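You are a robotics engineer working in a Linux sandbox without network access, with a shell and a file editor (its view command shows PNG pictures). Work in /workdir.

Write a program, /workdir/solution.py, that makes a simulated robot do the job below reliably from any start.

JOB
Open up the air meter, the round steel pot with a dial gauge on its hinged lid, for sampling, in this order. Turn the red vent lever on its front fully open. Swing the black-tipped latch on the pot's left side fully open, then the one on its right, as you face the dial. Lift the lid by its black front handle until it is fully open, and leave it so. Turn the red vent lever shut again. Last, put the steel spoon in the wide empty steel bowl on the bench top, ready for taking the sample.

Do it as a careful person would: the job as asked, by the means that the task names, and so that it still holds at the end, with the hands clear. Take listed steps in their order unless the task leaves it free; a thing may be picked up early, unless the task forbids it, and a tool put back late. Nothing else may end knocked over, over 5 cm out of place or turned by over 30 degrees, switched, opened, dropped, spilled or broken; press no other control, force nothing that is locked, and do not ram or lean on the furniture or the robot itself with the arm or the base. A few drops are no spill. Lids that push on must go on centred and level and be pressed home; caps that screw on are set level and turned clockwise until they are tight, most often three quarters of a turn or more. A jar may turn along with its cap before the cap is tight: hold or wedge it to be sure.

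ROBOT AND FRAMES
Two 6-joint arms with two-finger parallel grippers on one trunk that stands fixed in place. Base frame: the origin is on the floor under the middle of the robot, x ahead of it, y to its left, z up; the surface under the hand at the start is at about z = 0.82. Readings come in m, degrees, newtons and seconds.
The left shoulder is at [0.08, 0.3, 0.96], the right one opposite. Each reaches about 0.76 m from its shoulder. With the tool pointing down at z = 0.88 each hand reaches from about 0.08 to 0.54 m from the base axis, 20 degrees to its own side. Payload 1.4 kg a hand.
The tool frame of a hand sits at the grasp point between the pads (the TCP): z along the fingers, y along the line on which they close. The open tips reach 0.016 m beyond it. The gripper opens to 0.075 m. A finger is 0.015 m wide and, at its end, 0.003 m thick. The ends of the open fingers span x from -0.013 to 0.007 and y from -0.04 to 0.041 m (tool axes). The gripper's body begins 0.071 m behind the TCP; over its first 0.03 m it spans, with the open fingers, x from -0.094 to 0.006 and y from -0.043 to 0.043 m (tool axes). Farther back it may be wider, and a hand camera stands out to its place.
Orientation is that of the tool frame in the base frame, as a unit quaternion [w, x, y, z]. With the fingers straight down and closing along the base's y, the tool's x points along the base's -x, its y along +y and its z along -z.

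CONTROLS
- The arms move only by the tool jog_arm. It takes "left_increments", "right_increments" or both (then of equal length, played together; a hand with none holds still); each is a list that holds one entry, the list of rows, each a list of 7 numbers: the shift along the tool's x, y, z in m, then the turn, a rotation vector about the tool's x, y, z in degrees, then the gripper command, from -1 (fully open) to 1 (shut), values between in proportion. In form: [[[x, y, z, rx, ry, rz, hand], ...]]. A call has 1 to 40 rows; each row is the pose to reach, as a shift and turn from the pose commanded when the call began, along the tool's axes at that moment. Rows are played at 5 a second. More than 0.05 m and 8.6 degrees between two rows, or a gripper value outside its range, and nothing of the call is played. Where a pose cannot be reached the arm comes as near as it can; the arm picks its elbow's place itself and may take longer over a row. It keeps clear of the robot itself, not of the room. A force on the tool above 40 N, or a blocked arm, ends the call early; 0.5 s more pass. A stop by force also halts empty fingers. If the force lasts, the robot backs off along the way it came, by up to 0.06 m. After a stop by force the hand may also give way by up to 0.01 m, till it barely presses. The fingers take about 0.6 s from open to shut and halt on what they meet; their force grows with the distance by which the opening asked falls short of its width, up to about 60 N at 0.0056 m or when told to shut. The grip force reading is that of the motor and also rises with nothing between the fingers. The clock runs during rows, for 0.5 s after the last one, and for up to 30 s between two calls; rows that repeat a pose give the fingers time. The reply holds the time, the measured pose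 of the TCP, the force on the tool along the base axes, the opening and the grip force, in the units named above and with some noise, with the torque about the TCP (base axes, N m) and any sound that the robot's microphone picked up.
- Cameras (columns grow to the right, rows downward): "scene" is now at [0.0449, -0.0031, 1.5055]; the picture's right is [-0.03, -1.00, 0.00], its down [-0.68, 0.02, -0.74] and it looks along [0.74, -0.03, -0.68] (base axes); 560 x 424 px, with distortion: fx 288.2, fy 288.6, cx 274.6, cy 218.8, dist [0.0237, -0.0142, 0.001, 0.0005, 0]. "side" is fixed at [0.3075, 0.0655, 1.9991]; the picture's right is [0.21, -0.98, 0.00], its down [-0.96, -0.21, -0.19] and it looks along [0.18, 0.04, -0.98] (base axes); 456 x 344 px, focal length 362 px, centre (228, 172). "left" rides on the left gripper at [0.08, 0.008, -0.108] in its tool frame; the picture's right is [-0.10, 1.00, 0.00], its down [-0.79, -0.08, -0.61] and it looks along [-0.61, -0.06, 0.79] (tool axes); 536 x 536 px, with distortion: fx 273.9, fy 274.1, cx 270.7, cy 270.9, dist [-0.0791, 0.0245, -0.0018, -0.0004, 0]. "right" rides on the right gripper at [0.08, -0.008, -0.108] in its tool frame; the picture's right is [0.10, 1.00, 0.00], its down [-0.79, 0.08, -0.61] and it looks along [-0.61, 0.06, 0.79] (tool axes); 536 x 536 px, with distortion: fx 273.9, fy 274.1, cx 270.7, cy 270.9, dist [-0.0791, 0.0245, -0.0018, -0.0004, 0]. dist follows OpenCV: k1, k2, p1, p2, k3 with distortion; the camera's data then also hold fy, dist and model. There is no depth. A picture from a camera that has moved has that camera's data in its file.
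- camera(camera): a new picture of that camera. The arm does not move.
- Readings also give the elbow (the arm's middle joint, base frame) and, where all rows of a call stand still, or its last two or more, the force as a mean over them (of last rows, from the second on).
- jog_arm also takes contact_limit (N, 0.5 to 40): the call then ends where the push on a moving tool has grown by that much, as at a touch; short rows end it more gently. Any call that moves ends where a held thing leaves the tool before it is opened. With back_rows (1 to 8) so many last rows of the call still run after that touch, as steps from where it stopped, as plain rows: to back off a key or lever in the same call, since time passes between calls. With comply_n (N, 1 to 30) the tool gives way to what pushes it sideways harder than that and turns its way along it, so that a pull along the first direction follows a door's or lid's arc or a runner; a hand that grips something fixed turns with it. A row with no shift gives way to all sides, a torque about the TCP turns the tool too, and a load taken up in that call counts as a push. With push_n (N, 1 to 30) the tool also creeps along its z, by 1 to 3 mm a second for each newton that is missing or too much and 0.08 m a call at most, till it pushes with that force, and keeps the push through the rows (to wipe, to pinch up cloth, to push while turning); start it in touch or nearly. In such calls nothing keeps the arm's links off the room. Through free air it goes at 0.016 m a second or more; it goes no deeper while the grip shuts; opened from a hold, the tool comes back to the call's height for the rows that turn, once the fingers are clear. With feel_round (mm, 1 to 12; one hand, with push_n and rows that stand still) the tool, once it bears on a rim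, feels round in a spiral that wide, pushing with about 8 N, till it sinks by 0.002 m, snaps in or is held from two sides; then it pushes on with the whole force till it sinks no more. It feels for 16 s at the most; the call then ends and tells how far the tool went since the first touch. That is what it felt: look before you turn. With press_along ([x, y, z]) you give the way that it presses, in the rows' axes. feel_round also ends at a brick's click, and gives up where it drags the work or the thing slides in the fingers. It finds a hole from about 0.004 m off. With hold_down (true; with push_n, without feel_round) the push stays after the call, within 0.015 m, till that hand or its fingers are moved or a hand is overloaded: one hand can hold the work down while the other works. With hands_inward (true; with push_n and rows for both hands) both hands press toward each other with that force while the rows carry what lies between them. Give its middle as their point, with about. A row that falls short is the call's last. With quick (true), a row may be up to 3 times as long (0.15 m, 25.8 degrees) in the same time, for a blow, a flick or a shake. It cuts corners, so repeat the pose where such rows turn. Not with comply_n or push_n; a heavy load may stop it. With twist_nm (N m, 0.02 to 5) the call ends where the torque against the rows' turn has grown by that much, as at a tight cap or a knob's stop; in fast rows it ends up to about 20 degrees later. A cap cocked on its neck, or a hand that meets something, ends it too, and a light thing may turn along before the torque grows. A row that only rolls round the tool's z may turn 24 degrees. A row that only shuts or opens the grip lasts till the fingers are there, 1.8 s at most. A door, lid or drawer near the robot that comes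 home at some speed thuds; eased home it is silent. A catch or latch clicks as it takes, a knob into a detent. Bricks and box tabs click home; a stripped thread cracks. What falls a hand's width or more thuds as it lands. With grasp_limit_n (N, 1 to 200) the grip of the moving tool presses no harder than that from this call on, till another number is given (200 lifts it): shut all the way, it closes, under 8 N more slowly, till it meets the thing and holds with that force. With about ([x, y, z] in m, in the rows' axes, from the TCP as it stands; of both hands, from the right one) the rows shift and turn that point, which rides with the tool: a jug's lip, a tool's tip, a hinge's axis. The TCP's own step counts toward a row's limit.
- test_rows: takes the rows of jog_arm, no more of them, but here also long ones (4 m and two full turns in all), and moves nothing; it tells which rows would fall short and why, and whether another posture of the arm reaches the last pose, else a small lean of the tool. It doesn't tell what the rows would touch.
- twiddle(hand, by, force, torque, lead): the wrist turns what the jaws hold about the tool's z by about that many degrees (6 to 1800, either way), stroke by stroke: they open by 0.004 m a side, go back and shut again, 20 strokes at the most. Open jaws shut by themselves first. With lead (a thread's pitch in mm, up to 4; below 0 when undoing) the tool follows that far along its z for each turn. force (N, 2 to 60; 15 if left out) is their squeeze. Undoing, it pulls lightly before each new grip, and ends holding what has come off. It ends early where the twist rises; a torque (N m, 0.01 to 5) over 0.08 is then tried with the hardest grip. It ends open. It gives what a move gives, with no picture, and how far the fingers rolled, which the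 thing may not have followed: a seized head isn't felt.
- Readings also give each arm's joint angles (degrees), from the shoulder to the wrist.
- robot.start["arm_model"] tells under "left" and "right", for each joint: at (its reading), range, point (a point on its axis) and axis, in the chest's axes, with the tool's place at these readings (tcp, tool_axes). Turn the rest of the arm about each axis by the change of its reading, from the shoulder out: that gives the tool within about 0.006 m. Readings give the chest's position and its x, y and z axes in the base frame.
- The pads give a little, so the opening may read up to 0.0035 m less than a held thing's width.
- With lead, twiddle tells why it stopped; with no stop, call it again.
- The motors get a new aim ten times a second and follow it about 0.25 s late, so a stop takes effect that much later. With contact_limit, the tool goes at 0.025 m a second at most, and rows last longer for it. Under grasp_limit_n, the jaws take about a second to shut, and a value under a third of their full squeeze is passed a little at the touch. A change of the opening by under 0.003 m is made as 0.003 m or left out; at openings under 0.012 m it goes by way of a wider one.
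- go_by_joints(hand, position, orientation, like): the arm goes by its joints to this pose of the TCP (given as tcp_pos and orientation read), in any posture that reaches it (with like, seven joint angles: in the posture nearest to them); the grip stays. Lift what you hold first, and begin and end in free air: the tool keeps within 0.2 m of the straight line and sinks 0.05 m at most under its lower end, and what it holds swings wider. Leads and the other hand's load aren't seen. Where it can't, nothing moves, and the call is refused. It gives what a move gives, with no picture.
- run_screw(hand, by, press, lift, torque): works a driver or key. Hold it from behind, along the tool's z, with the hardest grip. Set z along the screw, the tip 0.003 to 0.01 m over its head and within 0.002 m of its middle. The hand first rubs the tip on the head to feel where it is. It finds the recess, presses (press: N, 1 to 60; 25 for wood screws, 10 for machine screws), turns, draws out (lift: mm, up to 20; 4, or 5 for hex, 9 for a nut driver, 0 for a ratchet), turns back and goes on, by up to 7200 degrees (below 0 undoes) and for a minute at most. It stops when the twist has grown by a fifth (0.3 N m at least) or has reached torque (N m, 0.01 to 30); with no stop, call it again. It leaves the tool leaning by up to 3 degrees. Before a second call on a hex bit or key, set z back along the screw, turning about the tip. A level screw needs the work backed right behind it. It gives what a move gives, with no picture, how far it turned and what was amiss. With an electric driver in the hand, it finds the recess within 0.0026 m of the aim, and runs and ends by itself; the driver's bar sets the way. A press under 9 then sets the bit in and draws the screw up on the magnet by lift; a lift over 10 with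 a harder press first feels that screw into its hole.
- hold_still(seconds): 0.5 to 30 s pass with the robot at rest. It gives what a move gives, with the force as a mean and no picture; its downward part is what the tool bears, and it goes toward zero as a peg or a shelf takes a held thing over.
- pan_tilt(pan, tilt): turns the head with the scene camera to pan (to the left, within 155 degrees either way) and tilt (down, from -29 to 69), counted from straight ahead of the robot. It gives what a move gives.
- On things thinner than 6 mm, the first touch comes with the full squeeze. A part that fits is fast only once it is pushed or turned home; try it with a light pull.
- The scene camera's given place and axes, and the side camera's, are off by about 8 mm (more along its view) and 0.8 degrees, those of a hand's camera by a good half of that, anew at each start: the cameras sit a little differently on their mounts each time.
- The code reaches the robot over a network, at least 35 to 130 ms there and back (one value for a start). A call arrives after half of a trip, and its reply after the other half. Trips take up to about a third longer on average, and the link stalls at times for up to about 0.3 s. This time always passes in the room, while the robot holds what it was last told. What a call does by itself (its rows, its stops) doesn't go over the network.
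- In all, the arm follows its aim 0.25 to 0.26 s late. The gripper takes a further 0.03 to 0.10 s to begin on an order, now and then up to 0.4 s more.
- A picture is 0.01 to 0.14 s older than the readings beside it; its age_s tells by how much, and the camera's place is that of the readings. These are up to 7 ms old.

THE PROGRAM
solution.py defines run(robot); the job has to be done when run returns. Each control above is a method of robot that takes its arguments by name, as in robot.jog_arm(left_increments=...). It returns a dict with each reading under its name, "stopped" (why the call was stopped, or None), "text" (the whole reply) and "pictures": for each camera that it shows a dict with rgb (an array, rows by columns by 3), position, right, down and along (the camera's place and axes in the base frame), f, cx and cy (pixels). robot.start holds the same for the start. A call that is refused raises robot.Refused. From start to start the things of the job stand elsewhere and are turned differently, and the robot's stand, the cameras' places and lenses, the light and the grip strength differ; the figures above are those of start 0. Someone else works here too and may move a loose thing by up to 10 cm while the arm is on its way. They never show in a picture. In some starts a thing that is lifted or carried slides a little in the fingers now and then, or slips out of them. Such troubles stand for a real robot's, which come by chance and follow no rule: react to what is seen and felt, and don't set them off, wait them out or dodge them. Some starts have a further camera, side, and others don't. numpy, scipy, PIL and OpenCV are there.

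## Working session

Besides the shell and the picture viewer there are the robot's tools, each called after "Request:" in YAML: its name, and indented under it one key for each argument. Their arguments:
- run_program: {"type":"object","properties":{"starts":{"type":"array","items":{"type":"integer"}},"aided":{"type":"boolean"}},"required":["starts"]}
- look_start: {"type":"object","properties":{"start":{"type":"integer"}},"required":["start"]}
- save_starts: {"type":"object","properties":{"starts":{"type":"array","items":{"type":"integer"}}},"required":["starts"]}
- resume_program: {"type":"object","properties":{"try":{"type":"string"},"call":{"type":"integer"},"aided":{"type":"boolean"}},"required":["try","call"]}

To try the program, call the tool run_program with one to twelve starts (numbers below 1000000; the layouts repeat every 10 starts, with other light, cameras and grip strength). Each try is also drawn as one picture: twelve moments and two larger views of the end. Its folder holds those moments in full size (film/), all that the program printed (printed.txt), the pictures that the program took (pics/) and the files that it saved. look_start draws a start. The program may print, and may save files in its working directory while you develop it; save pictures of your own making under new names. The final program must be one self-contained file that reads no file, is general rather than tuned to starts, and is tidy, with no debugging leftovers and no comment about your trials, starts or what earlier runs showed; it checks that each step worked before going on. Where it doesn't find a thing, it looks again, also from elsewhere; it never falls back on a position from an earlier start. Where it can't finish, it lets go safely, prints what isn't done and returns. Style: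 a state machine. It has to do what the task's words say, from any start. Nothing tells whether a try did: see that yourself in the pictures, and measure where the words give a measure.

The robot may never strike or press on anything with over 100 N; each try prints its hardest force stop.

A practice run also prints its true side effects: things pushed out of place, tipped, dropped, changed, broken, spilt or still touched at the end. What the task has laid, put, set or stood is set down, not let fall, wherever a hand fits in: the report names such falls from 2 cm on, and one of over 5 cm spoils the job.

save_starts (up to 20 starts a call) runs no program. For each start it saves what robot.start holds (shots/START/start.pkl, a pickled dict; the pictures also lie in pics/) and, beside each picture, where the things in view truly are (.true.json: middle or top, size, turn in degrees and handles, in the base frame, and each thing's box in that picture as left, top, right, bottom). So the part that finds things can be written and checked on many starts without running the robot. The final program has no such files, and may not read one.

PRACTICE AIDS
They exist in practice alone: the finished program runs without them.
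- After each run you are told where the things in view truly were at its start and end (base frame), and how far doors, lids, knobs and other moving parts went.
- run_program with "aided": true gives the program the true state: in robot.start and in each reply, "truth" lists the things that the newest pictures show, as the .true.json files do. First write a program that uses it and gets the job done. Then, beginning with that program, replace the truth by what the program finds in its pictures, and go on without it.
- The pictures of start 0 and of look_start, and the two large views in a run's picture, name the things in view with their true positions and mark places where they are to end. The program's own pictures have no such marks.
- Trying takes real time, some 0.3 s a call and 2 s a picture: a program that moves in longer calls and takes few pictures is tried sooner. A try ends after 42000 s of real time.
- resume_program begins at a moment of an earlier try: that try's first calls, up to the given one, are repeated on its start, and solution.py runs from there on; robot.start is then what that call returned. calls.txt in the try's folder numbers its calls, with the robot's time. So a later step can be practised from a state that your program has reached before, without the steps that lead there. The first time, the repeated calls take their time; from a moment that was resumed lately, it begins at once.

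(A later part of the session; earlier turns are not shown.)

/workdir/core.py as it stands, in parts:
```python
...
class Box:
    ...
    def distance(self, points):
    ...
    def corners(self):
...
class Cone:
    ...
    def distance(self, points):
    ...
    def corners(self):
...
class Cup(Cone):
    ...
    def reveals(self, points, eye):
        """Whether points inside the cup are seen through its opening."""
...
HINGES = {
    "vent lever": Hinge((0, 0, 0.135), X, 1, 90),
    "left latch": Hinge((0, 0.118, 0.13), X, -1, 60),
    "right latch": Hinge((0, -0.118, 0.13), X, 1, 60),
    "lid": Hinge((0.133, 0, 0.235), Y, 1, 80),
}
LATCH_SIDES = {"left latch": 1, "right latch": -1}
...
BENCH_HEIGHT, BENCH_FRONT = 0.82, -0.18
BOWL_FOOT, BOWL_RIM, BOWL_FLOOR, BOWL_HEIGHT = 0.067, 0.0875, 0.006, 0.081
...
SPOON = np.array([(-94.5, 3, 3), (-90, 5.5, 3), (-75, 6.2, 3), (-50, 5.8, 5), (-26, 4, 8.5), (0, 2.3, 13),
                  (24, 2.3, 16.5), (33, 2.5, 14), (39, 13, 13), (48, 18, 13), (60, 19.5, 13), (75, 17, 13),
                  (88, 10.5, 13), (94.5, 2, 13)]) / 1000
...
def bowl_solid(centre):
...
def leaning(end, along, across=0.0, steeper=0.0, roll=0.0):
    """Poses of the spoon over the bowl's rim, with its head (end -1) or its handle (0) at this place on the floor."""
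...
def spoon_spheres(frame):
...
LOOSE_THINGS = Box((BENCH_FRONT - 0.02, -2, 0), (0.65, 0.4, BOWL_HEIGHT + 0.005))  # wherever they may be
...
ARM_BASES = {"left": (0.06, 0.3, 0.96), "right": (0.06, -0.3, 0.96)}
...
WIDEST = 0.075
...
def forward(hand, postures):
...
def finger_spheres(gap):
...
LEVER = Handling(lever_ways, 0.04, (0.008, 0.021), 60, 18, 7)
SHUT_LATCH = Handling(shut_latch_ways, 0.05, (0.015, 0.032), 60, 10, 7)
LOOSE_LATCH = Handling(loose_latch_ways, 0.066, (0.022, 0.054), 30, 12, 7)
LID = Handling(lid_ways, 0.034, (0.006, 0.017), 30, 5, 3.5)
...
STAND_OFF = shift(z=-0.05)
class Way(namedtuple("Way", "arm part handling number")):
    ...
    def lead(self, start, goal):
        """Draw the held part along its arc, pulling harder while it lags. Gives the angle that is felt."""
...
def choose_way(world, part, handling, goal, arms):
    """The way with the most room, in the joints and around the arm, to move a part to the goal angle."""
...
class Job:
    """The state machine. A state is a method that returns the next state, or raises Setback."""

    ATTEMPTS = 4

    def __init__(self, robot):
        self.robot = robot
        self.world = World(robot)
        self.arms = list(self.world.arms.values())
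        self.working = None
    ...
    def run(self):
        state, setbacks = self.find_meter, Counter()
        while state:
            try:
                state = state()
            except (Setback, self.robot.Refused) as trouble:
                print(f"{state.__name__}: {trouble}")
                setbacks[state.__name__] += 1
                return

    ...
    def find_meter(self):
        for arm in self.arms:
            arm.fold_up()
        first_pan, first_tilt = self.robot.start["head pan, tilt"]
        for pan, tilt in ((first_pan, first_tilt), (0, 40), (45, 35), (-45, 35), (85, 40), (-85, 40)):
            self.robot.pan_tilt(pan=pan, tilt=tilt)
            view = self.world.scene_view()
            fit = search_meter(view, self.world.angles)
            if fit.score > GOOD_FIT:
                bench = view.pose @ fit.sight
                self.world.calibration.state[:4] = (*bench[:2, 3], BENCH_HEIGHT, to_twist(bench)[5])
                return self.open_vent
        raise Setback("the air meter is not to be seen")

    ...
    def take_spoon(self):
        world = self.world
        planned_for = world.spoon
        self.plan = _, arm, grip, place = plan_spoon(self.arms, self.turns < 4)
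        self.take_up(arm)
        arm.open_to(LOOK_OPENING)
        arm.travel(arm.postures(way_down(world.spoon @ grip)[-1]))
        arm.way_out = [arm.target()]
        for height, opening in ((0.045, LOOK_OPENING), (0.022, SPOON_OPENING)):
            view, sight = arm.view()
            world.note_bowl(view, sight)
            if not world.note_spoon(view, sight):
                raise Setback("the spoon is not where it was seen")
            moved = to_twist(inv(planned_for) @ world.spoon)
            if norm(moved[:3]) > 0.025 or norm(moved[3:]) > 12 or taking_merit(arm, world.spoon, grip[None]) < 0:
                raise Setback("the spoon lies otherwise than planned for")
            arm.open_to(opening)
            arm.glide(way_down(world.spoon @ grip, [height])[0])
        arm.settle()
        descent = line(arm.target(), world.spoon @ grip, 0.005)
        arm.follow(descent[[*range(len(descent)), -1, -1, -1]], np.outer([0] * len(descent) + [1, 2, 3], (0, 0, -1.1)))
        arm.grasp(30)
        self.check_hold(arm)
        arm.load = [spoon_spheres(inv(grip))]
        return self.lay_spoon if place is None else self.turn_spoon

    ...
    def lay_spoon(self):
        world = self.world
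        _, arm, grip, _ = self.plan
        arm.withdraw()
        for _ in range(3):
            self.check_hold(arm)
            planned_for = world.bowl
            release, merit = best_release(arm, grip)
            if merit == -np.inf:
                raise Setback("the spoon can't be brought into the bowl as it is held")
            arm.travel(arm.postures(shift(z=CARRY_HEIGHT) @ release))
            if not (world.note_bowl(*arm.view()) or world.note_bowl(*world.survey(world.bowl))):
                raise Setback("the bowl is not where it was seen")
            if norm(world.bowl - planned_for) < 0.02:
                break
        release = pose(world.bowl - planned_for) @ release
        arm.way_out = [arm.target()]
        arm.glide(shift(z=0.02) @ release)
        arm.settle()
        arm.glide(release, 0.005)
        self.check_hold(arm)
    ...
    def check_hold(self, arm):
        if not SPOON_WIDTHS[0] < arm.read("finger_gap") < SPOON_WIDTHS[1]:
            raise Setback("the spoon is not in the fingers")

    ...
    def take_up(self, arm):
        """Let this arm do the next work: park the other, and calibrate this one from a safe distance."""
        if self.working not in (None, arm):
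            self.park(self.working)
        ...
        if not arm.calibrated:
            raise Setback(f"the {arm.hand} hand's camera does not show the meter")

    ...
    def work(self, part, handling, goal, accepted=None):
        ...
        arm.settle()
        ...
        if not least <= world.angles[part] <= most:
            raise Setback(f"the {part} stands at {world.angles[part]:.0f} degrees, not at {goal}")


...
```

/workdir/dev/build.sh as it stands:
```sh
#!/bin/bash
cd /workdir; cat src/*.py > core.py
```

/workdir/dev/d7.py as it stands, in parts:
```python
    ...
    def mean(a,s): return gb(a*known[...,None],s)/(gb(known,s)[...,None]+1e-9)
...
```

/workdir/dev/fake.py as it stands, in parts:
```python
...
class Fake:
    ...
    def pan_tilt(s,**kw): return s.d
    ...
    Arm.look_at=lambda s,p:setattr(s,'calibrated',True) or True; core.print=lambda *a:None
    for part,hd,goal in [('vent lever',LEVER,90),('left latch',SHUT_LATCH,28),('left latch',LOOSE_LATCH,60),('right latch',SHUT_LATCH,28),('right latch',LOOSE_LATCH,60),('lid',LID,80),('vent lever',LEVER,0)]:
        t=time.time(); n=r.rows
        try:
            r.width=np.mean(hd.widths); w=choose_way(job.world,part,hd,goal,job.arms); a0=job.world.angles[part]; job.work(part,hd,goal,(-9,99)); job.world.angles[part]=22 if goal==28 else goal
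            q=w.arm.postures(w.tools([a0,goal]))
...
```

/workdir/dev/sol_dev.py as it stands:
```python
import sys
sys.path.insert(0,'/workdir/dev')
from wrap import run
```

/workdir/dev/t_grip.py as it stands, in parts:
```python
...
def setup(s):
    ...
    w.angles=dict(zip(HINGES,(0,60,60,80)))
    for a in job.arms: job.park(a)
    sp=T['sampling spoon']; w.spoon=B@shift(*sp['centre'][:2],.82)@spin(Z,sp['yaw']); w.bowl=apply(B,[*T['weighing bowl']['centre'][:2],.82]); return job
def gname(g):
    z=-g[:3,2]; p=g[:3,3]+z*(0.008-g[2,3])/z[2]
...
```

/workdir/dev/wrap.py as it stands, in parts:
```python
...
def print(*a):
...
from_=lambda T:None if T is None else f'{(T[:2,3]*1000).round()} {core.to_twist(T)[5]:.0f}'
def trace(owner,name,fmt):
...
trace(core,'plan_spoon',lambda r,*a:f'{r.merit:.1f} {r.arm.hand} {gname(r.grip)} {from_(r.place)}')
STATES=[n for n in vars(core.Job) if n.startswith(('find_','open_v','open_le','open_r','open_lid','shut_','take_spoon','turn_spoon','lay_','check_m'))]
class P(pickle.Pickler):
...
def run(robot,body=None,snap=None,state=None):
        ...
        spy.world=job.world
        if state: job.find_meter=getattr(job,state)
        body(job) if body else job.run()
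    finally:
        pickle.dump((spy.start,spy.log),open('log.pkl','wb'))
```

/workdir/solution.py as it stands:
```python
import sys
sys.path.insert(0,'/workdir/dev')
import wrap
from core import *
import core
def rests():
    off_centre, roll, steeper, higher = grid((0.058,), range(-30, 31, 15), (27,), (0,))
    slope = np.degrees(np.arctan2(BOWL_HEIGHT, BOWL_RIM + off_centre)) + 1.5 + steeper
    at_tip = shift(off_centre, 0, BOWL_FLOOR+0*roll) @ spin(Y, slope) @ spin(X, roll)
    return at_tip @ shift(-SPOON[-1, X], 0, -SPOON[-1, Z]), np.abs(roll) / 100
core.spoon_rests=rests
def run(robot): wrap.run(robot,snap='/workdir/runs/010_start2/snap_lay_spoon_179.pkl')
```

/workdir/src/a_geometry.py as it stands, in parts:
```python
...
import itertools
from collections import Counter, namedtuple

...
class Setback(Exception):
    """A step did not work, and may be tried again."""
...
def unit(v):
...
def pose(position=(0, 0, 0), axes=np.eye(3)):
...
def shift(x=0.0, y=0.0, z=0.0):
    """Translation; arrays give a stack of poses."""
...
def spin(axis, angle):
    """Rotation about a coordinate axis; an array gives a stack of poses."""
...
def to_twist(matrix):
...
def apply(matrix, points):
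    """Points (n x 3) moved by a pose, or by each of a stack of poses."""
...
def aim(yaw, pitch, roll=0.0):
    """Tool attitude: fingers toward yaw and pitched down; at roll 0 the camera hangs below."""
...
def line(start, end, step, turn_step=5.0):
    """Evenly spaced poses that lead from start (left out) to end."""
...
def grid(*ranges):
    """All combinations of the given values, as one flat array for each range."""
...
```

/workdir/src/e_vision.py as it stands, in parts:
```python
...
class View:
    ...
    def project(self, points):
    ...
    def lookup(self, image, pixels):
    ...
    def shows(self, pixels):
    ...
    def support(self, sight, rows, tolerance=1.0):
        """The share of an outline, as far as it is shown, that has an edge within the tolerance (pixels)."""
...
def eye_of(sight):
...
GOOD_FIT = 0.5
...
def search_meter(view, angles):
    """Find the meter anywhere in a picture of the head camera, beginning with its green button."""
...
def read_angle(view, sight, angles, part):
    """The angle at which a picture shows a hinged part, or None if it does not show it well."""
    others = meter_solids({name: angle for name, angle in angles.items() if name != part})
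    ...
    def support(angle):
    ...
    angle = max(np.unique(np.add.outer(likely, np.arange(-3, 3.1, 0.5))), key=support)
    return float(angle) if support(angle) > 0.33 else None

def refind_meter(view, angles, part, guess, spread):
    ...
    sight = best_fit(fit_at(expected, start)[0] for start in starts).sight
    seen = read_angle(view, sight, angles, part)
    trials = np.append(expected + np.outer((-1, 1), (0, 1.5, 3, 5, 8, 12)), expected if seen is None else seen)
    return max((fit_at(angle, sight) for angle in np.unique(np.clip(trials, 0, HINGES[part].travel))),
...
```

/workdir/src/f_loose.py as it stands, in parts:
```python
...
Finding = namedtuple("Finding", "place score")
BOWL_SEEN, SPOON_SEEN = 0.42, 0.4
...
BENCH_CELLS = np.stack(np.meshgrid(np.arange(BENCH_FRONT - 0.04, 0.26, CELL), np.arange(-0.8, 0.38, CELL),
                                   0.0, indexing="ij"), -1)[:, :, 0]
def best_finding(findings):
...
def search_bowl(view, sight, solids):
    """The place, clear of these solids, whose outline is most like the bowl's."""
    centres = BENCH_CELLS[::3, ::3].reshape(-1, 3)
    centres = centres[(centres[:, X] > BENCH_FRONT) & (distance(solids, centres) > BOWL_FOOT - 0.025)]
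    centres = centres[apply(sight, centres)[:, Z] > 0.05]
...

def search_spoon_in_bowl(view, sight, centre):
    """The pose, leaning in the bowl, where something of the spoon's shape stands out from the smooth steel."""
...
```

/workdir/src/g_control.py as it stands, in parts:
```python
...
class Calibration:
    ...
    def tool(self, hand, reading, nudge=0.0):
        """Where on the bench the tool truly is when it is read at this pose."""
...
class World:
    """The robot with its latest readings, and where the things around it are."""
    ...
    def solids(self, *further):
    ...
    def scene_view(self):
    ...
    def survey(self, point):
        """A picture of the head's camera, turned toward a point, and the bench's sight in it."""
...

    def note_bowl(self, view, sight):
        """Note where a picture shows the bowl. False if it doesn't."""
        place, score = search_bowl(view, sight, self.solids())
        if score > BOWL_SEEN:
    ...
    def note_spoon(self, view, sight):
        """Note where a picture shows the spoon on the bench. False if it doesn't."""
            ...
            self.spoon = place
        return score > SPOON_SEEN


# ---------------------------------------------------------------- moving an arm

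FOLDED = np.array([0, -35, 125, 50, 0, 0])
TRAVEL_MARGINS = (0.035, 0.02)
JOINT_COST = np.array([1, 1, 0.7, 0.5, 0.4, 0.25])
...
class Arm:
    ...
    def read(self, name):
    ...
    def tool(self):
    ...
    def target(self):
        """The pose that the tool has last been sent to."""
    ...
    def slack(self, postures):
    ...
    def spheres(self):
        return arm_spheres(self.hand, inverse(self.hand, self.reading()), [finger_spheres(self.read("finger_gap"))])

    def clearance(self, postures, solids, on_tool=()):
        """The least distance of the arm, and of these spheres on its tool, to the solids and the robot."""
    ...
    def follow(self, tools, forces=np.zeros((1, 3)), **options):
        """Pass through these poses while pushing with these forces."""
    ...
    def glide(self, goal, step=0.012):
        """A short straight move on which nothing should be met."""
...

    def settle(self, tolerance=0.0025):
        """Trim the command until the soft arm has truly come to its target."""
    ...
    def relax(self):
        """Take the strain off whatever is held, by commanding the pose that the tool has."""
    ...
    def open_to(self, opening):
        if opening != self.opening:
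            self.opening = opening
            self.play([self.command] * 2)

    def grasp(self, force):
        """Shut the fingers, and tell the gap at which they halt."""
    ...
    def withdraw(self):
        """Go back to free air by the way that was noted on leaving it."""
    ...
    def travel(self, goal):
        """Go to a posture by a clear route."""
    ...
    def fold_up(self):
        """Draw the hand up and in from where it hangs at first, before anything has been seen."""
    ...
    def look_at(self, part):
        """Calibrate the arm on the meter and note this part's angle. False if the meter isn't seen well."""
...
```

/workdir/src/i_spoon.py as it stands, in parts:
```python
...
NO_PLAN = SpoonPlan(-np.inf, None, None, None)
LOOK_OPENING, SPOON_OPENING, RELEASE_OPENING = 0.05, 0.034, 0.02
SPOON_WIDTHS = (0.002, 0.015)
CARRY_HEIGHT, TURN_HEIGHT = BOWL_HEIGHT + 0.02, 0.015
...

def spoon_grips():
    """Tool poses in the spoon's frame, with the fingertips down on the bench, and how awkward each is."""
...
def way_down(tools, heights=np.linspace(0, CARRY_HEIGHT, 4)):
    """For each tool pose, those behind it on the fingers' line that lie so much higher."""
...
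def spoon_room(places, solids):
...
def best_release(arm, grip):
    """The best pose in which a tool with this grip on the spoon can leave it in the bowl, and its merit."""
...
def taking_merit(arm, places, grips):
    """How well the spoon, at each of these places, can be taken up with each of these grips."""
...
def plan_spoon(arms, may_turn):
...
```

```bash
cd /workdir; cat > src/j_job.py <<'E'
# ---------------------------------------------------------------- the job

# Where the head (False) or a hand (True) looks for the bowl and the spoon, one place after the other.
LOOKOUTS = [(False, (0, -0.2, 0.1)), (True, (-0.06, -0.33, 0)), (True, (0.06, -0.3, 0)), (True, (-0.08, -0.5, 0)),
            (True, (-0.12, -0.14, 0)), (False, (0, 0.1, 0.1)), (True, (-0.06, 0.25, 0))]


class Job:
    """The state machine. A state is a method that returns the next state, or raises Setback."""

    def __init__(self, robot):
        self.robot = robot
        self.world = World(robot)
        self.arms = list(self.world.arms.values())
        self.working = None  # the arm that is not parked
        self.resume = None  # the state to go on with after a setback
        self.lookouts = deque(LOOKOUTS)
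        self.plan, self.turns = NO_PLAN, 0

    def steps(self):
        """The states of the job in their order, and how often each may be entered."""
        return {self.find_meter: 2, self.open_vent: 5, self.open_left_latch: 6, self.open_right_latch: 6,
                self.open_lid: 6, self.shut_vent: 5, self.find_spoon: 7, self.take_spoon: 14,
                self.lay_spoon: 10, self.check_bowl: 4, self.check_meter: 4}

    def run(self):
        entries_left = {**self.steps(), self.turn_spoon: 9, self.recover: 20}
        state = self.find_meter
        while state:
            if entries_left[state] == 0:
                return self.give_up()
            entries_left[state] -= 1
            if state != self.recover:
                self.resume = state
            try:
                state = state()
            except (Setback, self.robot.Refused) as trouble:
                print(f"{state.__name__}: {trouble}")
                state = self.recover
        print("The air meter is open, its vent is shut and the spoon is in the bowl.")

    def give_up(self):
        try:
            self.let_go()
        except (Setback, self.robot.Refused) as trouble:
            print(f"let_go: {trouble}")
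        steps = list(self.steps())
        print("Not done:", ", ".join(step.__name__.replace("_", " ") for step in steps[steps.index(self.resume):]))

    # ---- states

    def recover(self):
        if self.working:
            self.let_go()
            self.world.note_angles()
        return self.resume

    def find_meter(self):
        for arm in self.arms:
            arm.fold_up()
        first_pan, first_tilt = self.robot.start["head pan, tilt"]
        for pan, tilt in ((first_pan, first_tilt), (0, 40), (45, 35), (-45, 35), (85, 40), (-85, 40)):
            self.robot.pan_tilt(pan=pan, tilt=tilt)
            view = self.world.scene_view()
            fit = search_meter(view, self.world.angles)
            if fit.score > GOOD_FIT:
                bench = view.pose @ fit.sight
                self.world.calibration.state[:4] = (*bench[:2, 3], BENCH_HEIGHT, to_twist(bench)[5])
                return self.open_vent
        raise Setback("the air meter is not to be seen")

    def open_vent(self):
        self.work("vent lever", LEVER, 90)
        return self.open_left_latch

    def open_left_latch(self):
        self.open_latch("left latch")
        return self.open_right_latch

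    def open_right_latch(self):
        self.open_latch("right latch")
        return self.open_lid

    def open_lid(self):
        self.work("lid", LID, 80)
        return self.shut_vent

    def shut_vent(self):
        self.work("vent lever", LEVER, 0)
        return self.find_spoon

    def find_spoon(self):
        world, bowl_seen = self.world, False
        for _ in LOOKOUTS:
            by_hand, point = self.lookouts[0]
            self.lookouts.rotate(-1)
            view, sight = self.look(point, by_hand)
            if world.note_bowl(view, sight):
                bowl_seen = True
                if world.shows_spoon_in_bowl(view, sight):
                    return self.check_bowl
            if bowl_seen and world.note_spoon(view, sight):
                return self.take_spoon
        raise Setback(f"the {'spoon' if bowl_seen else 'bowl'} is not to be seen")

    def take_spoon(self):
        self.resume = self.find_spoon
        world, planned_for = self.world, self.world.spoon
        self.plan = _, arm, grip, place = plan_spoon(self.arms, may_turn=self.turns < 4)
        self.take_up(arm)
        arm.open_to(LOOK_OPENING)
        arm.travel(arm.postures(way_down(world.spoon @ grip)[-1]))
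        arm.way_out = [arm.target()]
        for height, opening in ((0.045, LOOK_OPENING), (0.022, SPOON_OPENING)):
            view, sight = arm.view()
            world.note_bowl(view, sight)
            if not world.note_spoon(view, sight):
                raise Setback("the spoon is not where it was seen")
            moved = to_twist(inv(planned_for) @ world.spoon)
            if norm(moved[:3]) > 0.025 or norm(moved[3:]) > 12 or taking_merit(arm, world.spoon, grip[None]) < 0:
                arm.withdraw()
                return self.take_spoon
            arm.open_to(opening)
            arm.glide(way_down(world.spoon @ grip, [height])[0])
        arm.settle(0.003)
        arm.touch_down(world.spoon @ grip)
        arm.grasp(30)
        arm.load = [spoon_spheres(inv(grip))]
        self.check_hold(arm)
        return self.lay_spoon if place is None else self.turn_spoon

    def turn_spoon(self):
        self.resume = self.find_spoon
        _, arm, grip, place = self.plan
        self.turns += 1
        arm.glide(shift(z=TURN_HEIGHT) @ self.world.spoon @ grip)
        arm.follow(shift(z=TURN_HEIGHT) @ line(self.world.spoon, place, 0.01) @ grip)
        arm.way_out = [way_down(arm.tool())[-1]]
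        self.check_hold(arm)
        self.set_down(place)
        return self.take_spoon

    def lay_spoon(self):
        self.resume = self.find_spoon
        world, planned_for = self.world, self.world.bowl
        _, arm, grip, _ = self.plan
        release, merit = best_release(arm, grip)
        if merit == -np.inf:
            raise Setback("the spoon can't be brought into the bowl as it is held")
        arm.withdraw()
        self.check_hold(arm)
        arm.travel(arm.postures(shift(z=CARRY_HEIGHT) @ release))
        arm.way_out = [arm.target()]
        if not (world.note_bowl(*arm.view()) or world.note_bowl(*world.survey(world.bowl / 2))):
            raise Setback("the bowl is not where it was seen")
        for height, step in ((0.025, 0.012), (0, 0.005)):
            self.check_hold(arm)
            if norm(world.bowl - planned_for) > 0.02:
                return self.lay_spoon
            arm.glide(pose(world.bowl - planned_for) @ shift(z=height) @ release, step)
            if height:
                arm.settle(0.003)
                world.note_bowl(*arm.view())
        arm.open_to(RELEASE_OPENING)
        arm.way_out.insert(0, arm.target() @ STAND_OFF)
        arm.withdraw()
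        return self.check_bowl

    def check_bowl(self):
        self.resume = self.find_spoon
        for aside in (0, 0.05):
            view, sight = self.look(self.world.bowl + (0, aside, BOWL_HEIGHT / 2), by_hand=True)
            self.world.note_bowl(view, sight)
            if self.world.shows_spoon_in_bowl(view, sight):
                return self.check_meter
        raise Setback("the spoon is not seen in the bowl")

    def check_meter(self):
        self.park()
        self.world.note_angles()
        for latch in LATCH_SIDES:
            self.open_latch(latch)
        self.work("lid", LID, 80)
        self.work("vent lever", LEVER, 0)
        self.park()

    # ---- moves that the states share

    def park(self):
        """Fold the working arm up, aside from the meter and out of the head's view of it."""
        if self.working:
            x, y, _ = self.world.calibration.bench()[:3, 3]
            aside = 25 if self.working.hand == "left" else -35
            self.working.travel(np.r_[np.degrees(np.arctan2(y, x)) + aside, FOLDED[1:]])
            self.working = None

    def take_up(self, arm):
        """Let this arm do the next work: park the other, and calibrate this one from a safe distance."""
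        if self.working is not arm:
            self.park()
        self.working = arm
        x, y, _ = self.world.calibration.bench()[:3, 3] - ARM_BASES[arm.hand]
        for turn, pitch in ((0, 35), (10, 45), (-10, 28)):
            if not arm.calibrated:
                arm.travel(np.array([np.degrees(np.arctan2(y, x)) + turn, -32, 122, pitch, 0, 0]))
                arm.open_to(WIDEST)
                arm.look_at("lid")
        if not arm.calibrated:
            raise Setback(f"the {arm.hand} hand's camera does not show the meter")

    def look(self, point, by_hand):
        """A picture of the bench at a point, from a hand if one is asked for and gets there, and its sight."""
        merit, arm, posture = max((vantage(arm, point) for arm in self.arms), key=lambda found: found[0])
        if not by_hand or merit == -np.inf:
            self.park()
            return self.world.survey(point)
        self.take_up(arm)
        arm.travel(posture)
        arm.open_to(WIDEST)
        return arm.view()

    def open_latch(self, part):
        self.work(part, SHUT_LATCH, 28, accepted=(20, 60))
        self.work(part, LOOSE_LATCH, 60)

    def work(self, part, handling, goal, accepted=None):
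        """Move a hinged part to the goal angle unless it is there, and see that it has got there."""
        world = self.world
        least, most = accepted or (goal - 2.5, goal + 2.5)
        if least <= world.angles[part] <= most:
            return
        arm = choose_way(world, part, handling, goal, self.arms).arm
        self.take_up(arm)
        way, expected = choose_way(world, part, handling, goal, [arm]), world.angles[part]
        arm.travel(arm.postures(way.tool(expected) @ STAND_OFF))
        arm.open_to(WIDEST)
        arm.look_at(part)
        start = world.angles[part]
        if abs(start - expected) > handling.stride:
            raise Setback(f"the {part} stands at {start:.0f} degrees, not at {expected:.0f}")
        arm.way_out = [arm.target()]
        arm.open_to(handling.opening)
        arm.glide(way.tool(start) @ shift(z=-0.035))
        arm.settle(0.004)
        arm.glide(way.tool(start), 0.007)
        arm.settle()
        if handling.widths[0] < arm.grasp(handling.squeeze) < handling.widths[1]:
            world.angles[part] = way.lead(start, goal)
            arm.relax()
        arm.open_to(handling.opening)
        arm.way_out = [arm.target() @ STAND_OFF]
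        arm.withdraw()
        arm.open_to(WIDEST)
        if not arm.look_at(part):
            raise Setback(f"the {part} is not to be seen from the hand")
        if not least <= world.angles[part] <= most:
            raise Setback(f"the {part} stands at {world.angles[part]:.0f} degrees, not at {goal}")

    def holds_spoon(self, arm):
        return bool(arm.load) and SPOON_WIDTHS[0] < arm.read("finger_gap") < SPOON_WIDTHS[1]

    def check_hold(self, arm):
        if not self.holds_spoon(arm):
            raise Setback("the spoon is not in the fingers")

    def set_down(self, place):
        """Lower the held spoon onto this place of the bench, and leave it there."""
        _, arm, grip, _ = self.plan
        arm.way_out = [way_down(place @ grip)[-1]]
        arm.glide(place @ grip, 0.005)
        arm.open_to(SPOON_OPENING)
        self.world.spoon = place
        arm.withdraw()

    def let_go(self):
        """Free the working hand of whatever it holds, without dropping it, and park the arm."""
        arm, spoon = self.working, self.world.spoon
        if arm is None:
            return
        if self.holds_spoon(arm):
            arm.withdraw()
            if spoon_room(spoon, [bowl_solid(self.world.bowl)]) < 0:
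                raise Setback("the spoon's place on the bench is taken")
            arm.travel(arm.postures(way_down(spoon @ self.plan.grip)[-1]))
            self.set_down(spoon)
        elif arm.opening == 0:
            arm.relax()
            arm.open_to(min(arm.read("finger_gap") + 0.02, WIDEST))
        arm.withdraw()
        self.park()


def run(robot):
    Job(robot).run()
E
python - <<'E'
def sub(p,a,b):
    s=open(p).read(); assert s.count(a)==1,(p,a,s.count(a)); open(p,'w').write(s.replace(a,b))
sub('src/a_geometry.py','from collections import Counter, namedtuple','from collections import deque, namedtuple')
sub('src/g_control.py','''    def note_bowl(self, view, sight):
        """Note where a picture shows the bowl. False if it doesn't."""
''','''    def note_angles(self):
        """Note the angles of the hinged parts, as far as the head's camera shows them."""
        view, sight = self.survey((0, 0, 0.2))
        for part in reversed(HINGES):
            self.angles[part] = read_angle(view, sight, self.angles, part)

    def note_bowl(self, view, sight):
        """Note where a picture shows the bowl. False if it doesn't."""
''')
sub('src/g_control.py','''        return score > SPOON_SEEN

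''','''        return score > SPOON_SEEN

    def shows_spoon_in_bowl(self, view, sight):
        near = norm(eye_of(sight) - self.bowl) < 0.6
        return near and search_spoon_in_bowl(view, sight, self.bowl).score > SPOON_SEEN

''')
sub('src/g_control.py','''    def settle(self,''','''    def touch_down(self, goal):
        """Lower the fingertips to a pose on the bench, and let them bear on it lightly."""
        descent = line(self.target(), goal, 0.005)
        self.follow([*descent, goal, goal, goal], np.outer([0] * len(descent) + [1, 2, 3], (0, 0, -1.1)))

    def settle(self,''')
sub('src/g_control.py','''            self.opening = opening
            self.play''','''            self.opening, self.load = opening, []
            self.play''')
sub('src/e_vision.py','''or None if it does not show it well."""''','''or the given one if it shows no other well."""''')
sub('src/e_vision.py','''    return float(angle) if support(angle) > 0.33 else None''','''    shown = support(angle) > max(support(angles[part]) + 0.03, 0.33)
    return float(np.clip(angle, 0, HINGES[part].travel)) if shown else angles[part]''')
sub('src/e_vision.py','''    seen = read_angle(view, sight, angles, part)
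    trials = np.append(expected + np.outer((-1, 1), (0, 1.5, 3, 5, 8, 12)), expected if seen is None else seen)''','''    trials = np.append(expected + np.outer((-1, 1), (0, 1.5, 3, 5, 8, 12)), read_angle(view, sight, angles, part))''')
sub('src/f_loose.py','''    centres = BENCH_CELLS[::3, ::3].reshape(-1, 3)
''','''    if eye_of(sight)[Z] < BOWL_HEIGHT + 0.04:
        return best_finding([])
    centres = BENCH_CELLS[::3, ::3].reshape(-1, 3)
''')
s=open('src/f_loose.py').read()
s=s[:s.index('def search_spoon_in_bowl')]+'''def bowl_marks(view, sight, bowl):
    """For each pixel, how much (0 to 1) its detail sets it off from the bowl's smooth steel."""
    light = np.log(view.rgb + 10)
    detail = cv2.GaussianBlur(light, (0, 0), 0.7) - cv2.GaussianBlur(light, (0, 0), 1.5)
    detail = cv2.GaussianBlur(detail ** 2, (0, 0), 0.8).mean(-1)
    rim = np.rint(view.project(apply(sight, np.split(bowl.corners(), 2)[1]))).astype(np.int32)
    inside = cv2.fillPoly(np.zeros_like(view.hidden), [rim], 1) > view.hidden
    usual = np.median(detail[inside]) if inside.any() else np.inf
    return cv2.polylines(detail / (detail + 8 * usual + 1e-9), [rim], True, 0, 7)


def search_spoon_in_bowl(view, sight, centre):
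    """The pose, leaning in the bowl, in which something of the spoon's shape stands out from it most."""
    bowl = bowl_solid(centre)
    marks = bowl_marks(view, sight, bowl)
    end, along, across, yaw = grid((-1, 0), np.linspace(0.02, 0.06, 5), np.linspace(-0.04, 0.04, 21), range(0, 360, 3))
    places = pose(centre) @ spin(Z, yaw) @ leaning(end, along, across)
    x = np.linspace(-0.09, 0.085, 18)
    half_width, height = (np.interp(x, SPOON[:, X], SPOON[:, column]) for column in (Y, Z))
    revealed = bowl.reveals(apply(places, np.c_[x, 0 * x, height]), eye_of(sight))
    likeness = np.ones(len(places))
    for side in (-1, 1):
        within, beside = (view.project(apply(sight @ places, np.c_[x, side * y, height]))
                          for y in (0.7 * half_width, half_width + 0.012))
        contrast = np.where(revealed & view.shows(within), view.lookup(marks, within) - view.lookup(marks, beside), 0.25)
        likeness *= np.maximum(contrast.reshape(-1, 3, 6).mean(-1), 0).prod(-1) ** (1 / 6)
    return Finding(places[likeness.argmax()], likeness.max())


'''
open('src/f_loose.py','w').write(s)
sub('src/i_spoon.py','''def spoon_grips():''','''def vantage(arm, point):
    """The merit, the arm and the posture for the nearest and steepest look that its hand can take at a point."""
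    x, y, _ = point - apply(inv(arm.world.calibration.bench()), ARM_BASES[arm.hand])
    turn, pitch, away = grid((-20, 0, 20), range(40, 91, 5), np.arange(0.16, 0.4, 0.03))
    postures = arm.postures(pose(point) @ aim(np.degrees(np.arctan2(y, x)) + turn, pitch) @ shift(z=-away))
    room = arm.clearance(postures, arm.world.solids(LOOSE_THINGS), [finger_spheres(WIDEST)])
    merit = np.where((arm.slack(postures) > 5) & (room > 0.035), pitch / 90 - away - np.abs(turn) / 200, -np.inf)
    return merit.max(), arm, postures[merit.argmax()]


def spoon_grips():''')
sub('dev/wrap.py',"'lay_','check_m'))","'lay_','check_m','check_b','recover'))")
sub('dev/wrap.py',"def gname(g):","trace(core,'search_spoon_in_bowl',lambda r,*a:f'{r.score:.2f} {from_(r.place)}')\ndef gname(g):")
sub('dev/wrap.py',"        if state: job.find_meter=getattr(job,state)","        if state:\n            def find_meter(): del job.find_meter; return getattr(job,state)\n            job.find_meter=find_meter")
sub('dev/t_grip.py',"for a in job.arms: job.park(a)","for a in job.arms: job.working=a; job.park()")
sub('dev/fake.py',"job.work(part,hd,goal,(-9,99))","job.work(part,hd,goal,(goal-15,goal+15))")
E
dev/build.sh; cd dev; python fake.py; python - <<'E'
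from t_grip import *
for s in (0,2,3,4):
    job=setup(s); o=''
    for h,p in LOOKOUTS+[(1,job.world.bowl+(0,0,.04))]:
        if h:
            m,a,q=max((vantage(a,p) for a in job.arms),key=lambda f:f[0]); T=inv(job.world.calibration.bench())@forward(a.hand,q); e=eye_of(a.given_mount@inv(T))-p
            o+=f' | {m:.2f}{a.hand[0]} el{np.degrees(np.arcsin(unit(e)[2])):.0f} d{norm(e):.2f}'
    print(s,o)
E
```

```text
.05 ven l 27 65 0.3s | .05 lef l 193 60 0.6s | .05 lef l 46 55 0.2s | .05 rig r 192 70 0.5s | .05 rig r 44 57 0.2s | .05 lid l 74 127 0.6s | .05 ven l 21 73 0.2s
.15 ven l 27 69 0.3s | .15 lef l 213 67 0.6s | .15 lef l 46 57 0.2s | .15 rig r 192 70 0.4s | .15 rig r 44 56 0.3s | .15 lid l 134 120 0.7s | .15 ven l 16 74 0.2s
.2 ven l 27 61 0.2s | .2 lef l 178 80 0.7s | .2 lef l 46 57 0.2s | .2 rig r 192 71 0.4s | .2 rig r 52 56 0.3s | .2 lid l 134 124 0.7s | .2 ven l 11 74 0.2s
45 ven l 20 70 0.3s | 45 lef l 178 75 0.6s | 45 lef l 46 56 0.2s | 45 rig l 113 79 0.4s | 45 rig l 30 56 0.2s | 45 lid l 108 123 0.6s | 45 ven l 21 73 0.2s
-45 ven r 20 69 0.3s | -45 lef r 112 67 0.5s | -45 lef r 32 56 0.1s | -45 rig r 179 76 0.6s | -45 rig r 44 57 0.2s | -45 lid r 109 105 0.9s | -45 ven r 15 71 0.2s
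-.1 ven r 20 66 0.5s | -.1 lef l 193 75 0.5s | -.1 lef l 46 57 0.3s | -.1 rig r 170 72 0.6s | -.1 rig r 44 56 0.2s | -.1 lid r 169 114 0.8s | -.1 ven l 20 101 0.3s
.3 ven l 27 59 0.1s | .3 lef l 178 73 0.6s | .3 lef l 46 57 0.2s | .3 rig r 84 76 0.4s | .3 rig r 32 56 0.3s | .3 lid l 132 118 0.8s | .3 ven l 16 73 0.2s
0 ven l 20 68 0.3s | 0 lef l 193 62 0.7s | 0 lef l 46 56 0.2s | 0 rig r 192 70 0.6s | 0 rig r 44 57 0.3s | 0 lid l 74 129 0.8s | 0 ven l 15 73 0.2s
0  | 0.67r el58 d0.28 | 0.48r el45 d0.31 | 0.56r el48 d0.28 | 0.62r el53 d0.28 | 0.64l el60 d0.31 | 0.62r el53 d0.28
2  | 0.73r el64 d0.27 | 0.50r el52 d0.33 | 0.56r el49 d0.27 | 0.64r el61 d0.30 | 0.67l el58 d0.28 | 0.62r el54 d0.27
3  | 0.42l el40 d0.31 | 0.28l el38 d0.40 | 0.28l el31 d0.34 | 0.56l el56 d0.34 | 0.62l el53 d0.28 | 0.34l el28 d0.28
4  | 0.42l el40 d0.31 | 0.28l el38 d0.40 | 0.28l el31 d0.34 | 0.56l el56 d0.34 | 0.62l el53 d0.28 | 0.28l el23 d0.28
```

```bash
cd /workdir; cat > dev/ed.py <<'E'
def sub(p,a,b):
    p=p if '/' in p else __import__('glob').glob(f'/workdir/src/{p}*')[0]
    s=open(p).read(); assert s.count(a)==1,(p,a,s.count(a)); open(p,'w').write(s.replace(a,b))
E
PYTHONPATH=dev python - <<'E'
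from ed import sub
sub('i_','''    merit = np.where((arm.slack(postures) > 5) & (room > 0.035), pitch / 90 - away - np.abs(turn) / 200, -np.inf)
''','''    merit = np.where((arm.slack(postures) > 5) & (room > 0.035),
                     pitch / 60 - np.abs(away - 0.22) / 2 - np.abs(turn) / 200, -np.inf)
''')
E
dev/build.sh; cp dev/sol_dev.py solution.py
```

```text
(no output)
```

Request:
run_program:
  starts: [3,4,0,6]
  aided: true

```text
start 3: the program ran to its end; ended at 642 s after 292 calls; force stops 1, the hardest at 52 N; side effects: none; picture: runs/012_start3/film.png
truly, at the start (base frame, m): air content meter petcock middle [0.415, 0.557, 0.983], turned to 0.0 degrees (shut 0.0, open 90.0); air content meter left clamp middle [0.422, 0.752, 1.016], turned to 0.0 degrees (shut 0.0, open 60.0); air content meter right clamp middle [0.611, 0.563, 1.016], turned to 0.0 degrees (shut 0.0, open 60.0); air content meter lid middle [0.515, 0.654, 1.082], turned to -0.0 degrees (shut 0.0, open 80.0); sampling spoon middle [0.614, 0.497, 0.829], turned -139.0 degrees; weighing bowl middle [0.765, 0.277, 0.86], turned -45.0 degrees; rag middle [0.356, 0.865, 0.826], its own corners [[0.316, 0.896, 0.821], [0.304, 0.795, 0.821], [0.383, 0.785, 0.821], [0.445, 0.907, 0.821]], 68% lying open; air content meter main valve button middle [0.442, 0.675, 1.095], slid to -0.0 (shut 0.0, open 0.004); island south first drawer middle [0.486, 0.627, 0.673], slid to 0.0 (shut 0.0, open 0.26)
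truly, at the end (base frame, m): air content meter petcock middle [0.415, 0.557, 0.983], turned to -0.0 degrees (shut 0.0, open 90.0); air content meter left clamp middle [0.387, 0.787, 0.969], turned to 60.0 degrees (shut 0.0, open 60.0); air content meter right clamp middle [0.646, 0.528, 0.969], turned to 60.0 degrees (shut 0.0, open 60.0); air content meter lid middle [0.613, 0.752, 1.194], turned to 80.0 degrees (shut 0.0, open 80.0); sampling spoon middle [0.778, 0.27, 0.872], turned 162.0 degrees; weighing bowl middle [0.76, 0.275, 0.86], turned -47.0 degrees
truly, parts that move: air content meter petcock turns from 0 (shut) to 90 (open) degrees: 0 at the start, 0 to 90 on the way, -0 at the end; air content meter left clamp turns from 0 (shut) to 60 (open) degrees: 0 at the start, 0 to 60 on the way, 60 at the end; air content meter right clamp turns from 0 (shut) to 60 (open) degrees: 0 at the start, 0 to 60 on the way, 60 at the end; air content meter lid turns from 0 (shut) to 80 (open) degrees: -0 at the start, -0 to 80 on the way, 80 at the end; air content meter main valve button slides from 0 (shut) to 4 (open) mm: -0 at the start, -0 to -0 on the way, -0 at the end; island south first drawer slides from 0 (shut) to 260 (open) mm: 0 at the start, 0 to 0 on the way, 0 at the end; air content meter pump lever turns from -28 (shut) to 0 (open) degrees: -28 at the start, -28 to -28 on the way, -28 at the end; air content meter gauge needle turns from 0 (shut) to 270 (open) degrees: -0 at the start, -0 to -0 on the way, 0 at the end
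lay_spoon: the spoon can't be brought into the bowl as it is held
lay_spoon: the spoon can't be brought into the bowl as it is held
take_spoon: no arm can take the spoon to the bowl
lay_spoon: the spoon can't be brought into the bowl as it is held
lay_spoon: the spoon can't be brought into the bowl as it is held
The air meter is open, its vent is shut and the spoon is in the bowl.

start 4: the program ran to its end; ended at 339 s after 191 calls; force stops 0; side effects: none; picture: runs/012_start4/film.png
truly, at the start (base frame, m): air content meter petcock middle [0.415, 0.557, 0.983], turned to 0.0 degrees (shut 0.0, open 90.0); air content meter left clamp middle [0.422, 0.752, 1.016], turned to 0.0 degrees (shut 0.0, open 60.0); air content meter right clamp middle [0.611, 0.563, 1.016], turned to 0.0 degrees (shut 0.0, open 60.0); air content meter lid middle [0.515, 0.654, 1.082], turned to -0.0 degrees (shut 0.0, open 80.0); sampling spoon middle [0.643, 0.419, 0.829], turned -128.0 degrees; weighing bowl middle [0.801, 0.31, 0.86], turned -137.0 degrees; rag middle [0.356, 0.865, 0.826], its own corners [[0.316, 0.896, 0.821], [0.304, 0.795, 0.821], [0.383, 0.785, 0.821], [0.445, 0.907, 0.821]], 68% lying open; air content meter main valve button middle [0.442, 0.675, 1.095], slid to -0.0 (shut 0.0, open 0.004); island south first drawer middle [0.486, 0.627, 0.673], slid to 0.0 (shut 0.0, open 0.26); porous stone middle [0.472, 0.585, 0.655], turned -86.0 degrees
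truly, at the end (base frame, m): air content meter petcock middle [0.415, 0.557, 0.983], turned to -0.0 degrees (shut 0.0, open 90.0); air content meter left clamp middle [0.387, 0.787, 0.969], turned to 60.0 degrees (shut 0.0, open 60.0); air content meter right clamp middle [0.646, 0.528, 0.969], turned to 60.0 degrees (shut 0.0, open 60.0); air content meter lid middle [0.613, 0.752, 1.194], turned to 80.0 degrees (shut 0.0, open 80.0); sampling spoon middle [0.819, 0.309, 0.873], turned 164.0 degrees; weighing bowl middle [0.8, 0.31, 0.86], turned -138.0 degrees
truly, parts that move: air content meter petcock turns from 0 (shut) to 90 (open) degrees: 0 at the start, 0 to 90 on the way, -0 at the end; air content meter left clamp turns from 0 (shut) to 60 (open) degrees: 0 at the start, 0 to 60 on the way, 60 at the end; air content meter right clamp turns from 0 (shut) to 60 (open) degrees: 0 at the start, 0 to 60 on the way, 60 at the end; air content meter lid turns from 0 (shut) to 80 (open) degrees: -0 at the start, -0 to 80 on the way, 80 at the end; air content meter main valve button slides from 0 (shut) to 4 (open) mm: -0 at the start, -0 to -0 on the way, -0 at the end; island south first drawer slides from 0 (shut) to 260 (open) mm: 0 at the start, 0 to 0 on the way, 0 at the end; air content meter pump lever turns from -28 (shut) to 0 (open) degrees: -28 at the start, -28 to -28 on the way, -28 at the end; air content meter gauge needle turns from 0 (shut) to 270 (open) degrees: -0 at the start, -0 to -0 on the way, -0 at the end
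The air meter is open, its vent is shut and the spoon is in the bowl.

start 0: the program ran to its end; ended at 321 s after 192 calls; force stops 0; side effects: none; picture: runs/012_start0/film.png
truly, at the start (base frame, m): air content meter petcock middle [0.437, 0.15, 0.983], turned to 0.0 degrees (shut 0.0, open 90.0); air content meter left clamp middle [0.58, 0.284, 1.016], turned to 0.0 degrees (shut 0.0, open 60.0); air content meter right clamp middle [0.58, 0.016, 1.016], turned to 0.0 degrees (shut 0.0, open 60.0); air content meter lid middle [0.577, 0.148, 1.082], turned to -0.0 degrees (shut 0.0, open 80.0); sampling spoon middle [0.528, -0.1, 0.829], turned -44.0 degrees; weighing bowl middle [0.546, -0.292, 0.86], turned 170.0 degrees; island south second drawer middle [0.537, -0.4, 0.673], slid to 0.0 (shut 0.0, open 0.26); air content meter main valve button middle [0.54, 0.215, 1.095], slid to -0.0 (shut 0.0, open 0.004); rag middle [0.614, 0.41, 0.826], its own corners [[0.607, 0.46, 0.821], [0.527, 0.397, 0.821], [0.576, 0.335, 0.821], [0.706, 0.376, 0.821]], 68% lying open; porous stone middle [0.497, 0.13, 0.655], turned -131.0 degrees; porous stone middle [0.544, 0.207, 0.655], turned -23.0 degrees; island south first drawer middle [0.537, 0.15, 0.673], slid to 0.0 (shut 0.0, open 0.26); air content meter gauge needle middle [0.522, 0.155, 1.16], turned to -0.0 degrees (shut 0.0, open 270.0)
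truly, at the end (base frame, m): air content meter petcock middle [0.437, 0.15, 0.983], turned to -0.0 degrees (shut 0.0, open 90.0); air content meter left clamp middle [0.58, 0.333, 0.969], turned to 60.0 degrees (shut 0.0, open 60.0); air content meter right clamp middle [0.58, -0.033, 0.969], turned to 60.0 degrees (shut 0.0, open 60.0); air content meter lid middle [0.716, 0.148, 1.194], turned to 80.0 degrees (shut 0.0, open 80.0); sampling spoon middle [0.559, -0.265, 0.874], turned -104.0 degrees; weighing bowl middle [0.546, -0.292, 0.86], turned 170.0 degrees; rag middle [0.614, 0.41, 0.826], its own corners [[0.607, 0.46, 0.821], [0.527, 0.397, 0.821], [0.576, 0.335, 0.821], [0.706, 0.376, 0.821]], 68% lying open; drop-hammer tester hammer middle [0.581, -0.5, 1.305], slid to 0.299 (shut -0.045, open 0.3); island south second drawer middle [0.537, -0.4, 0.673], slid to 0.0 (shut 0.0, open 0.26)
truly, parts that move: air content meter petcock turns from 0 (shut) to 90 (open) degrees: 0 at the start, 0 to 90 on the way, -0 at the end; air content meter left clamp turns from 0 (shut) to 60 (open) degrees: 0 at the start, 0 to 60 on the way, 60 at the end; air content meter right clamp turns from 0 (shut) to 60 (open) degrees: 0 at the start, 0 to 60 on the way, 60 at the end; air content meter lid turns from 0 (shut) to 80 (open) degrees: -0 at the start, -0 to 80 on the way, 80 at the end; island south second drawer slides from 0 (shut) to 260 (open) mm: 0 at the start, 0 to 0 on the way, 0 at the end; air content meter main valve button slides from 0 (shut) to 4 (open) mm: -0 at the start, -0 to -0 on the way, -0 at the end; island south first drawer slides from 0 (shut) to 260 (open) mm: 0 at the start, 0 to 0 on the way, 0 at the end; air content meter gauge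 needle turns from 0 (shut) to 270 (open) degrees: -0 at the start, -0 to -0 on the way, -0 at the end
The air meter is open, its vent is shut and the spoon is in the bowl.

start 6: the program ran to its end; ended at 299 s after 187 calls; force stops 0; side effects: none; picture: runs/012_start6/film.png
truly, at the start (base frame, m): air content meter petcock middle [0.437, 0.2, 0.983], turned to 0.0 degrees (shut 0.0, open 90.0); air content meter left clamp middle [0.58, 0.334, 1.016], turned to 0.0 degrees (shut 0.0, open 60.0); air content meter right clamp middle [0.58, 0.066, 1.016], turned to 0.0 degrees (shut 0.0, open 60.0); air content meter lid middle [0.577, 0.198, 1.082], turned to -0.0 degrees (shut 0.0, open 80.0); sampling spoon middle [0.459, 0.004, 0.829], turned -104.0 degrees; weighing bowl middle [0.51, -0.223, 0.86], turned 101.0 degrees; air content meter main valve button middle [0.54, 0.265, 1.095], slid to -0.0 (shut 0.0, open 0.004); island south second drawer middle [0.537, -0.35, 0.673], slid to 0.0 (shut 0.0, open 0.26); porous stone middle [0.497, 0.18, 0.655], turned -131.0 degrees; island south first drawer middle [0.537, 0.2, 0.673], slid to 0.0 (shut 0.0, open 0.26); rag middle [0.614, 0.46, 0.826], its own corners [[0.607, 0.51, 0.821], [0.527, 0.447, 0.821], [0.576, 0.385, 0.821], [0.706, 0.426, 0.821]], 68% lying open; air content meter pump lever middle [0.499, 0.14, 1.249], turned to -28.0 degrees (shut -28.0, open 0.0)
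truly, at the end (base frame, m): air content meter petcock middle [0.437, 0.2, 0.983], turned to -0.0 degrees (shut 0.0, open 90.0); air content meter left clamp middle [0.58, 0.383, 0.969], turned to 60.0 degrees (shut 0.0, open 60.0); air content meter right clamp middle [0.58, 0.017, 0.969], turned to 60.0 degrees (shut 0.0, open 60.0); air content meter lid middle [0.716, 0.198, 1.194], turned to 80.0 degrees (shut 0.0, open 80.0); sampling spoon middle [0.538, -0.22, 0.874], turned -164.0 degrees; weighing bowl middle [0.51, -0.223, 0.86], turned 101.0 degrees; drop-hammer tester hammer middle [0.581, -0.45, 1.305], slid to 0.299 (shut -0.045, open 0.3); rag middle [0.614, 0.46, 0.826], its own corners [[0.607, 0.51, 0.821], [0.527, 0.447, 0.821], [0.576, 0.385, 0.821], [0.706, 0.426, 0.821]], 68% lying open; island south second drawer middle [0.537, -0.35, 0.673], slid to 0.0 (shut 0.0, open 0.26)
truly, parts that move: air content meter petcock turns from 0 (shut) to 90 (open) degrees: 0 at the start, 0 to 90 on the way, -0 at the end; air content meter left clamp turns from 0 (shut) to 60 (open) degrees: 0 at the start, 0 to 60 on the way, 60 at the end; air content meter right clamp turns from 0 (shut) to 60 (open) degrees: 0 at the start, 0 to 60 on the way, 60 at the end; air content meter lid turns from 0 (shut) to 80 (open) degrees: -0 at the start, -0 to 80 on the way, 80 at the end; air content meter main valve button slides from 0 (shut) to 4 (open) mm: -0 at the start, -0 to -0 on the way, -0 at the end; island south second drawer slides from 0 (shut) to 260 (open) mm: 0 at the start, 0 to 0 on the way, 0 at the end; island south first drawer slides from 0 (shut) to 260 (open) mm: 0 at the start, 0 to 0 on the way, 0 at the end; air content meter pump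 lever turns from -28 (shut) to 0 (open) degrees: -28 at the start, -28 to -28 on the way, -28 at the end
The air meter is open, its vent is shut and the spoon is in the bowl.
```

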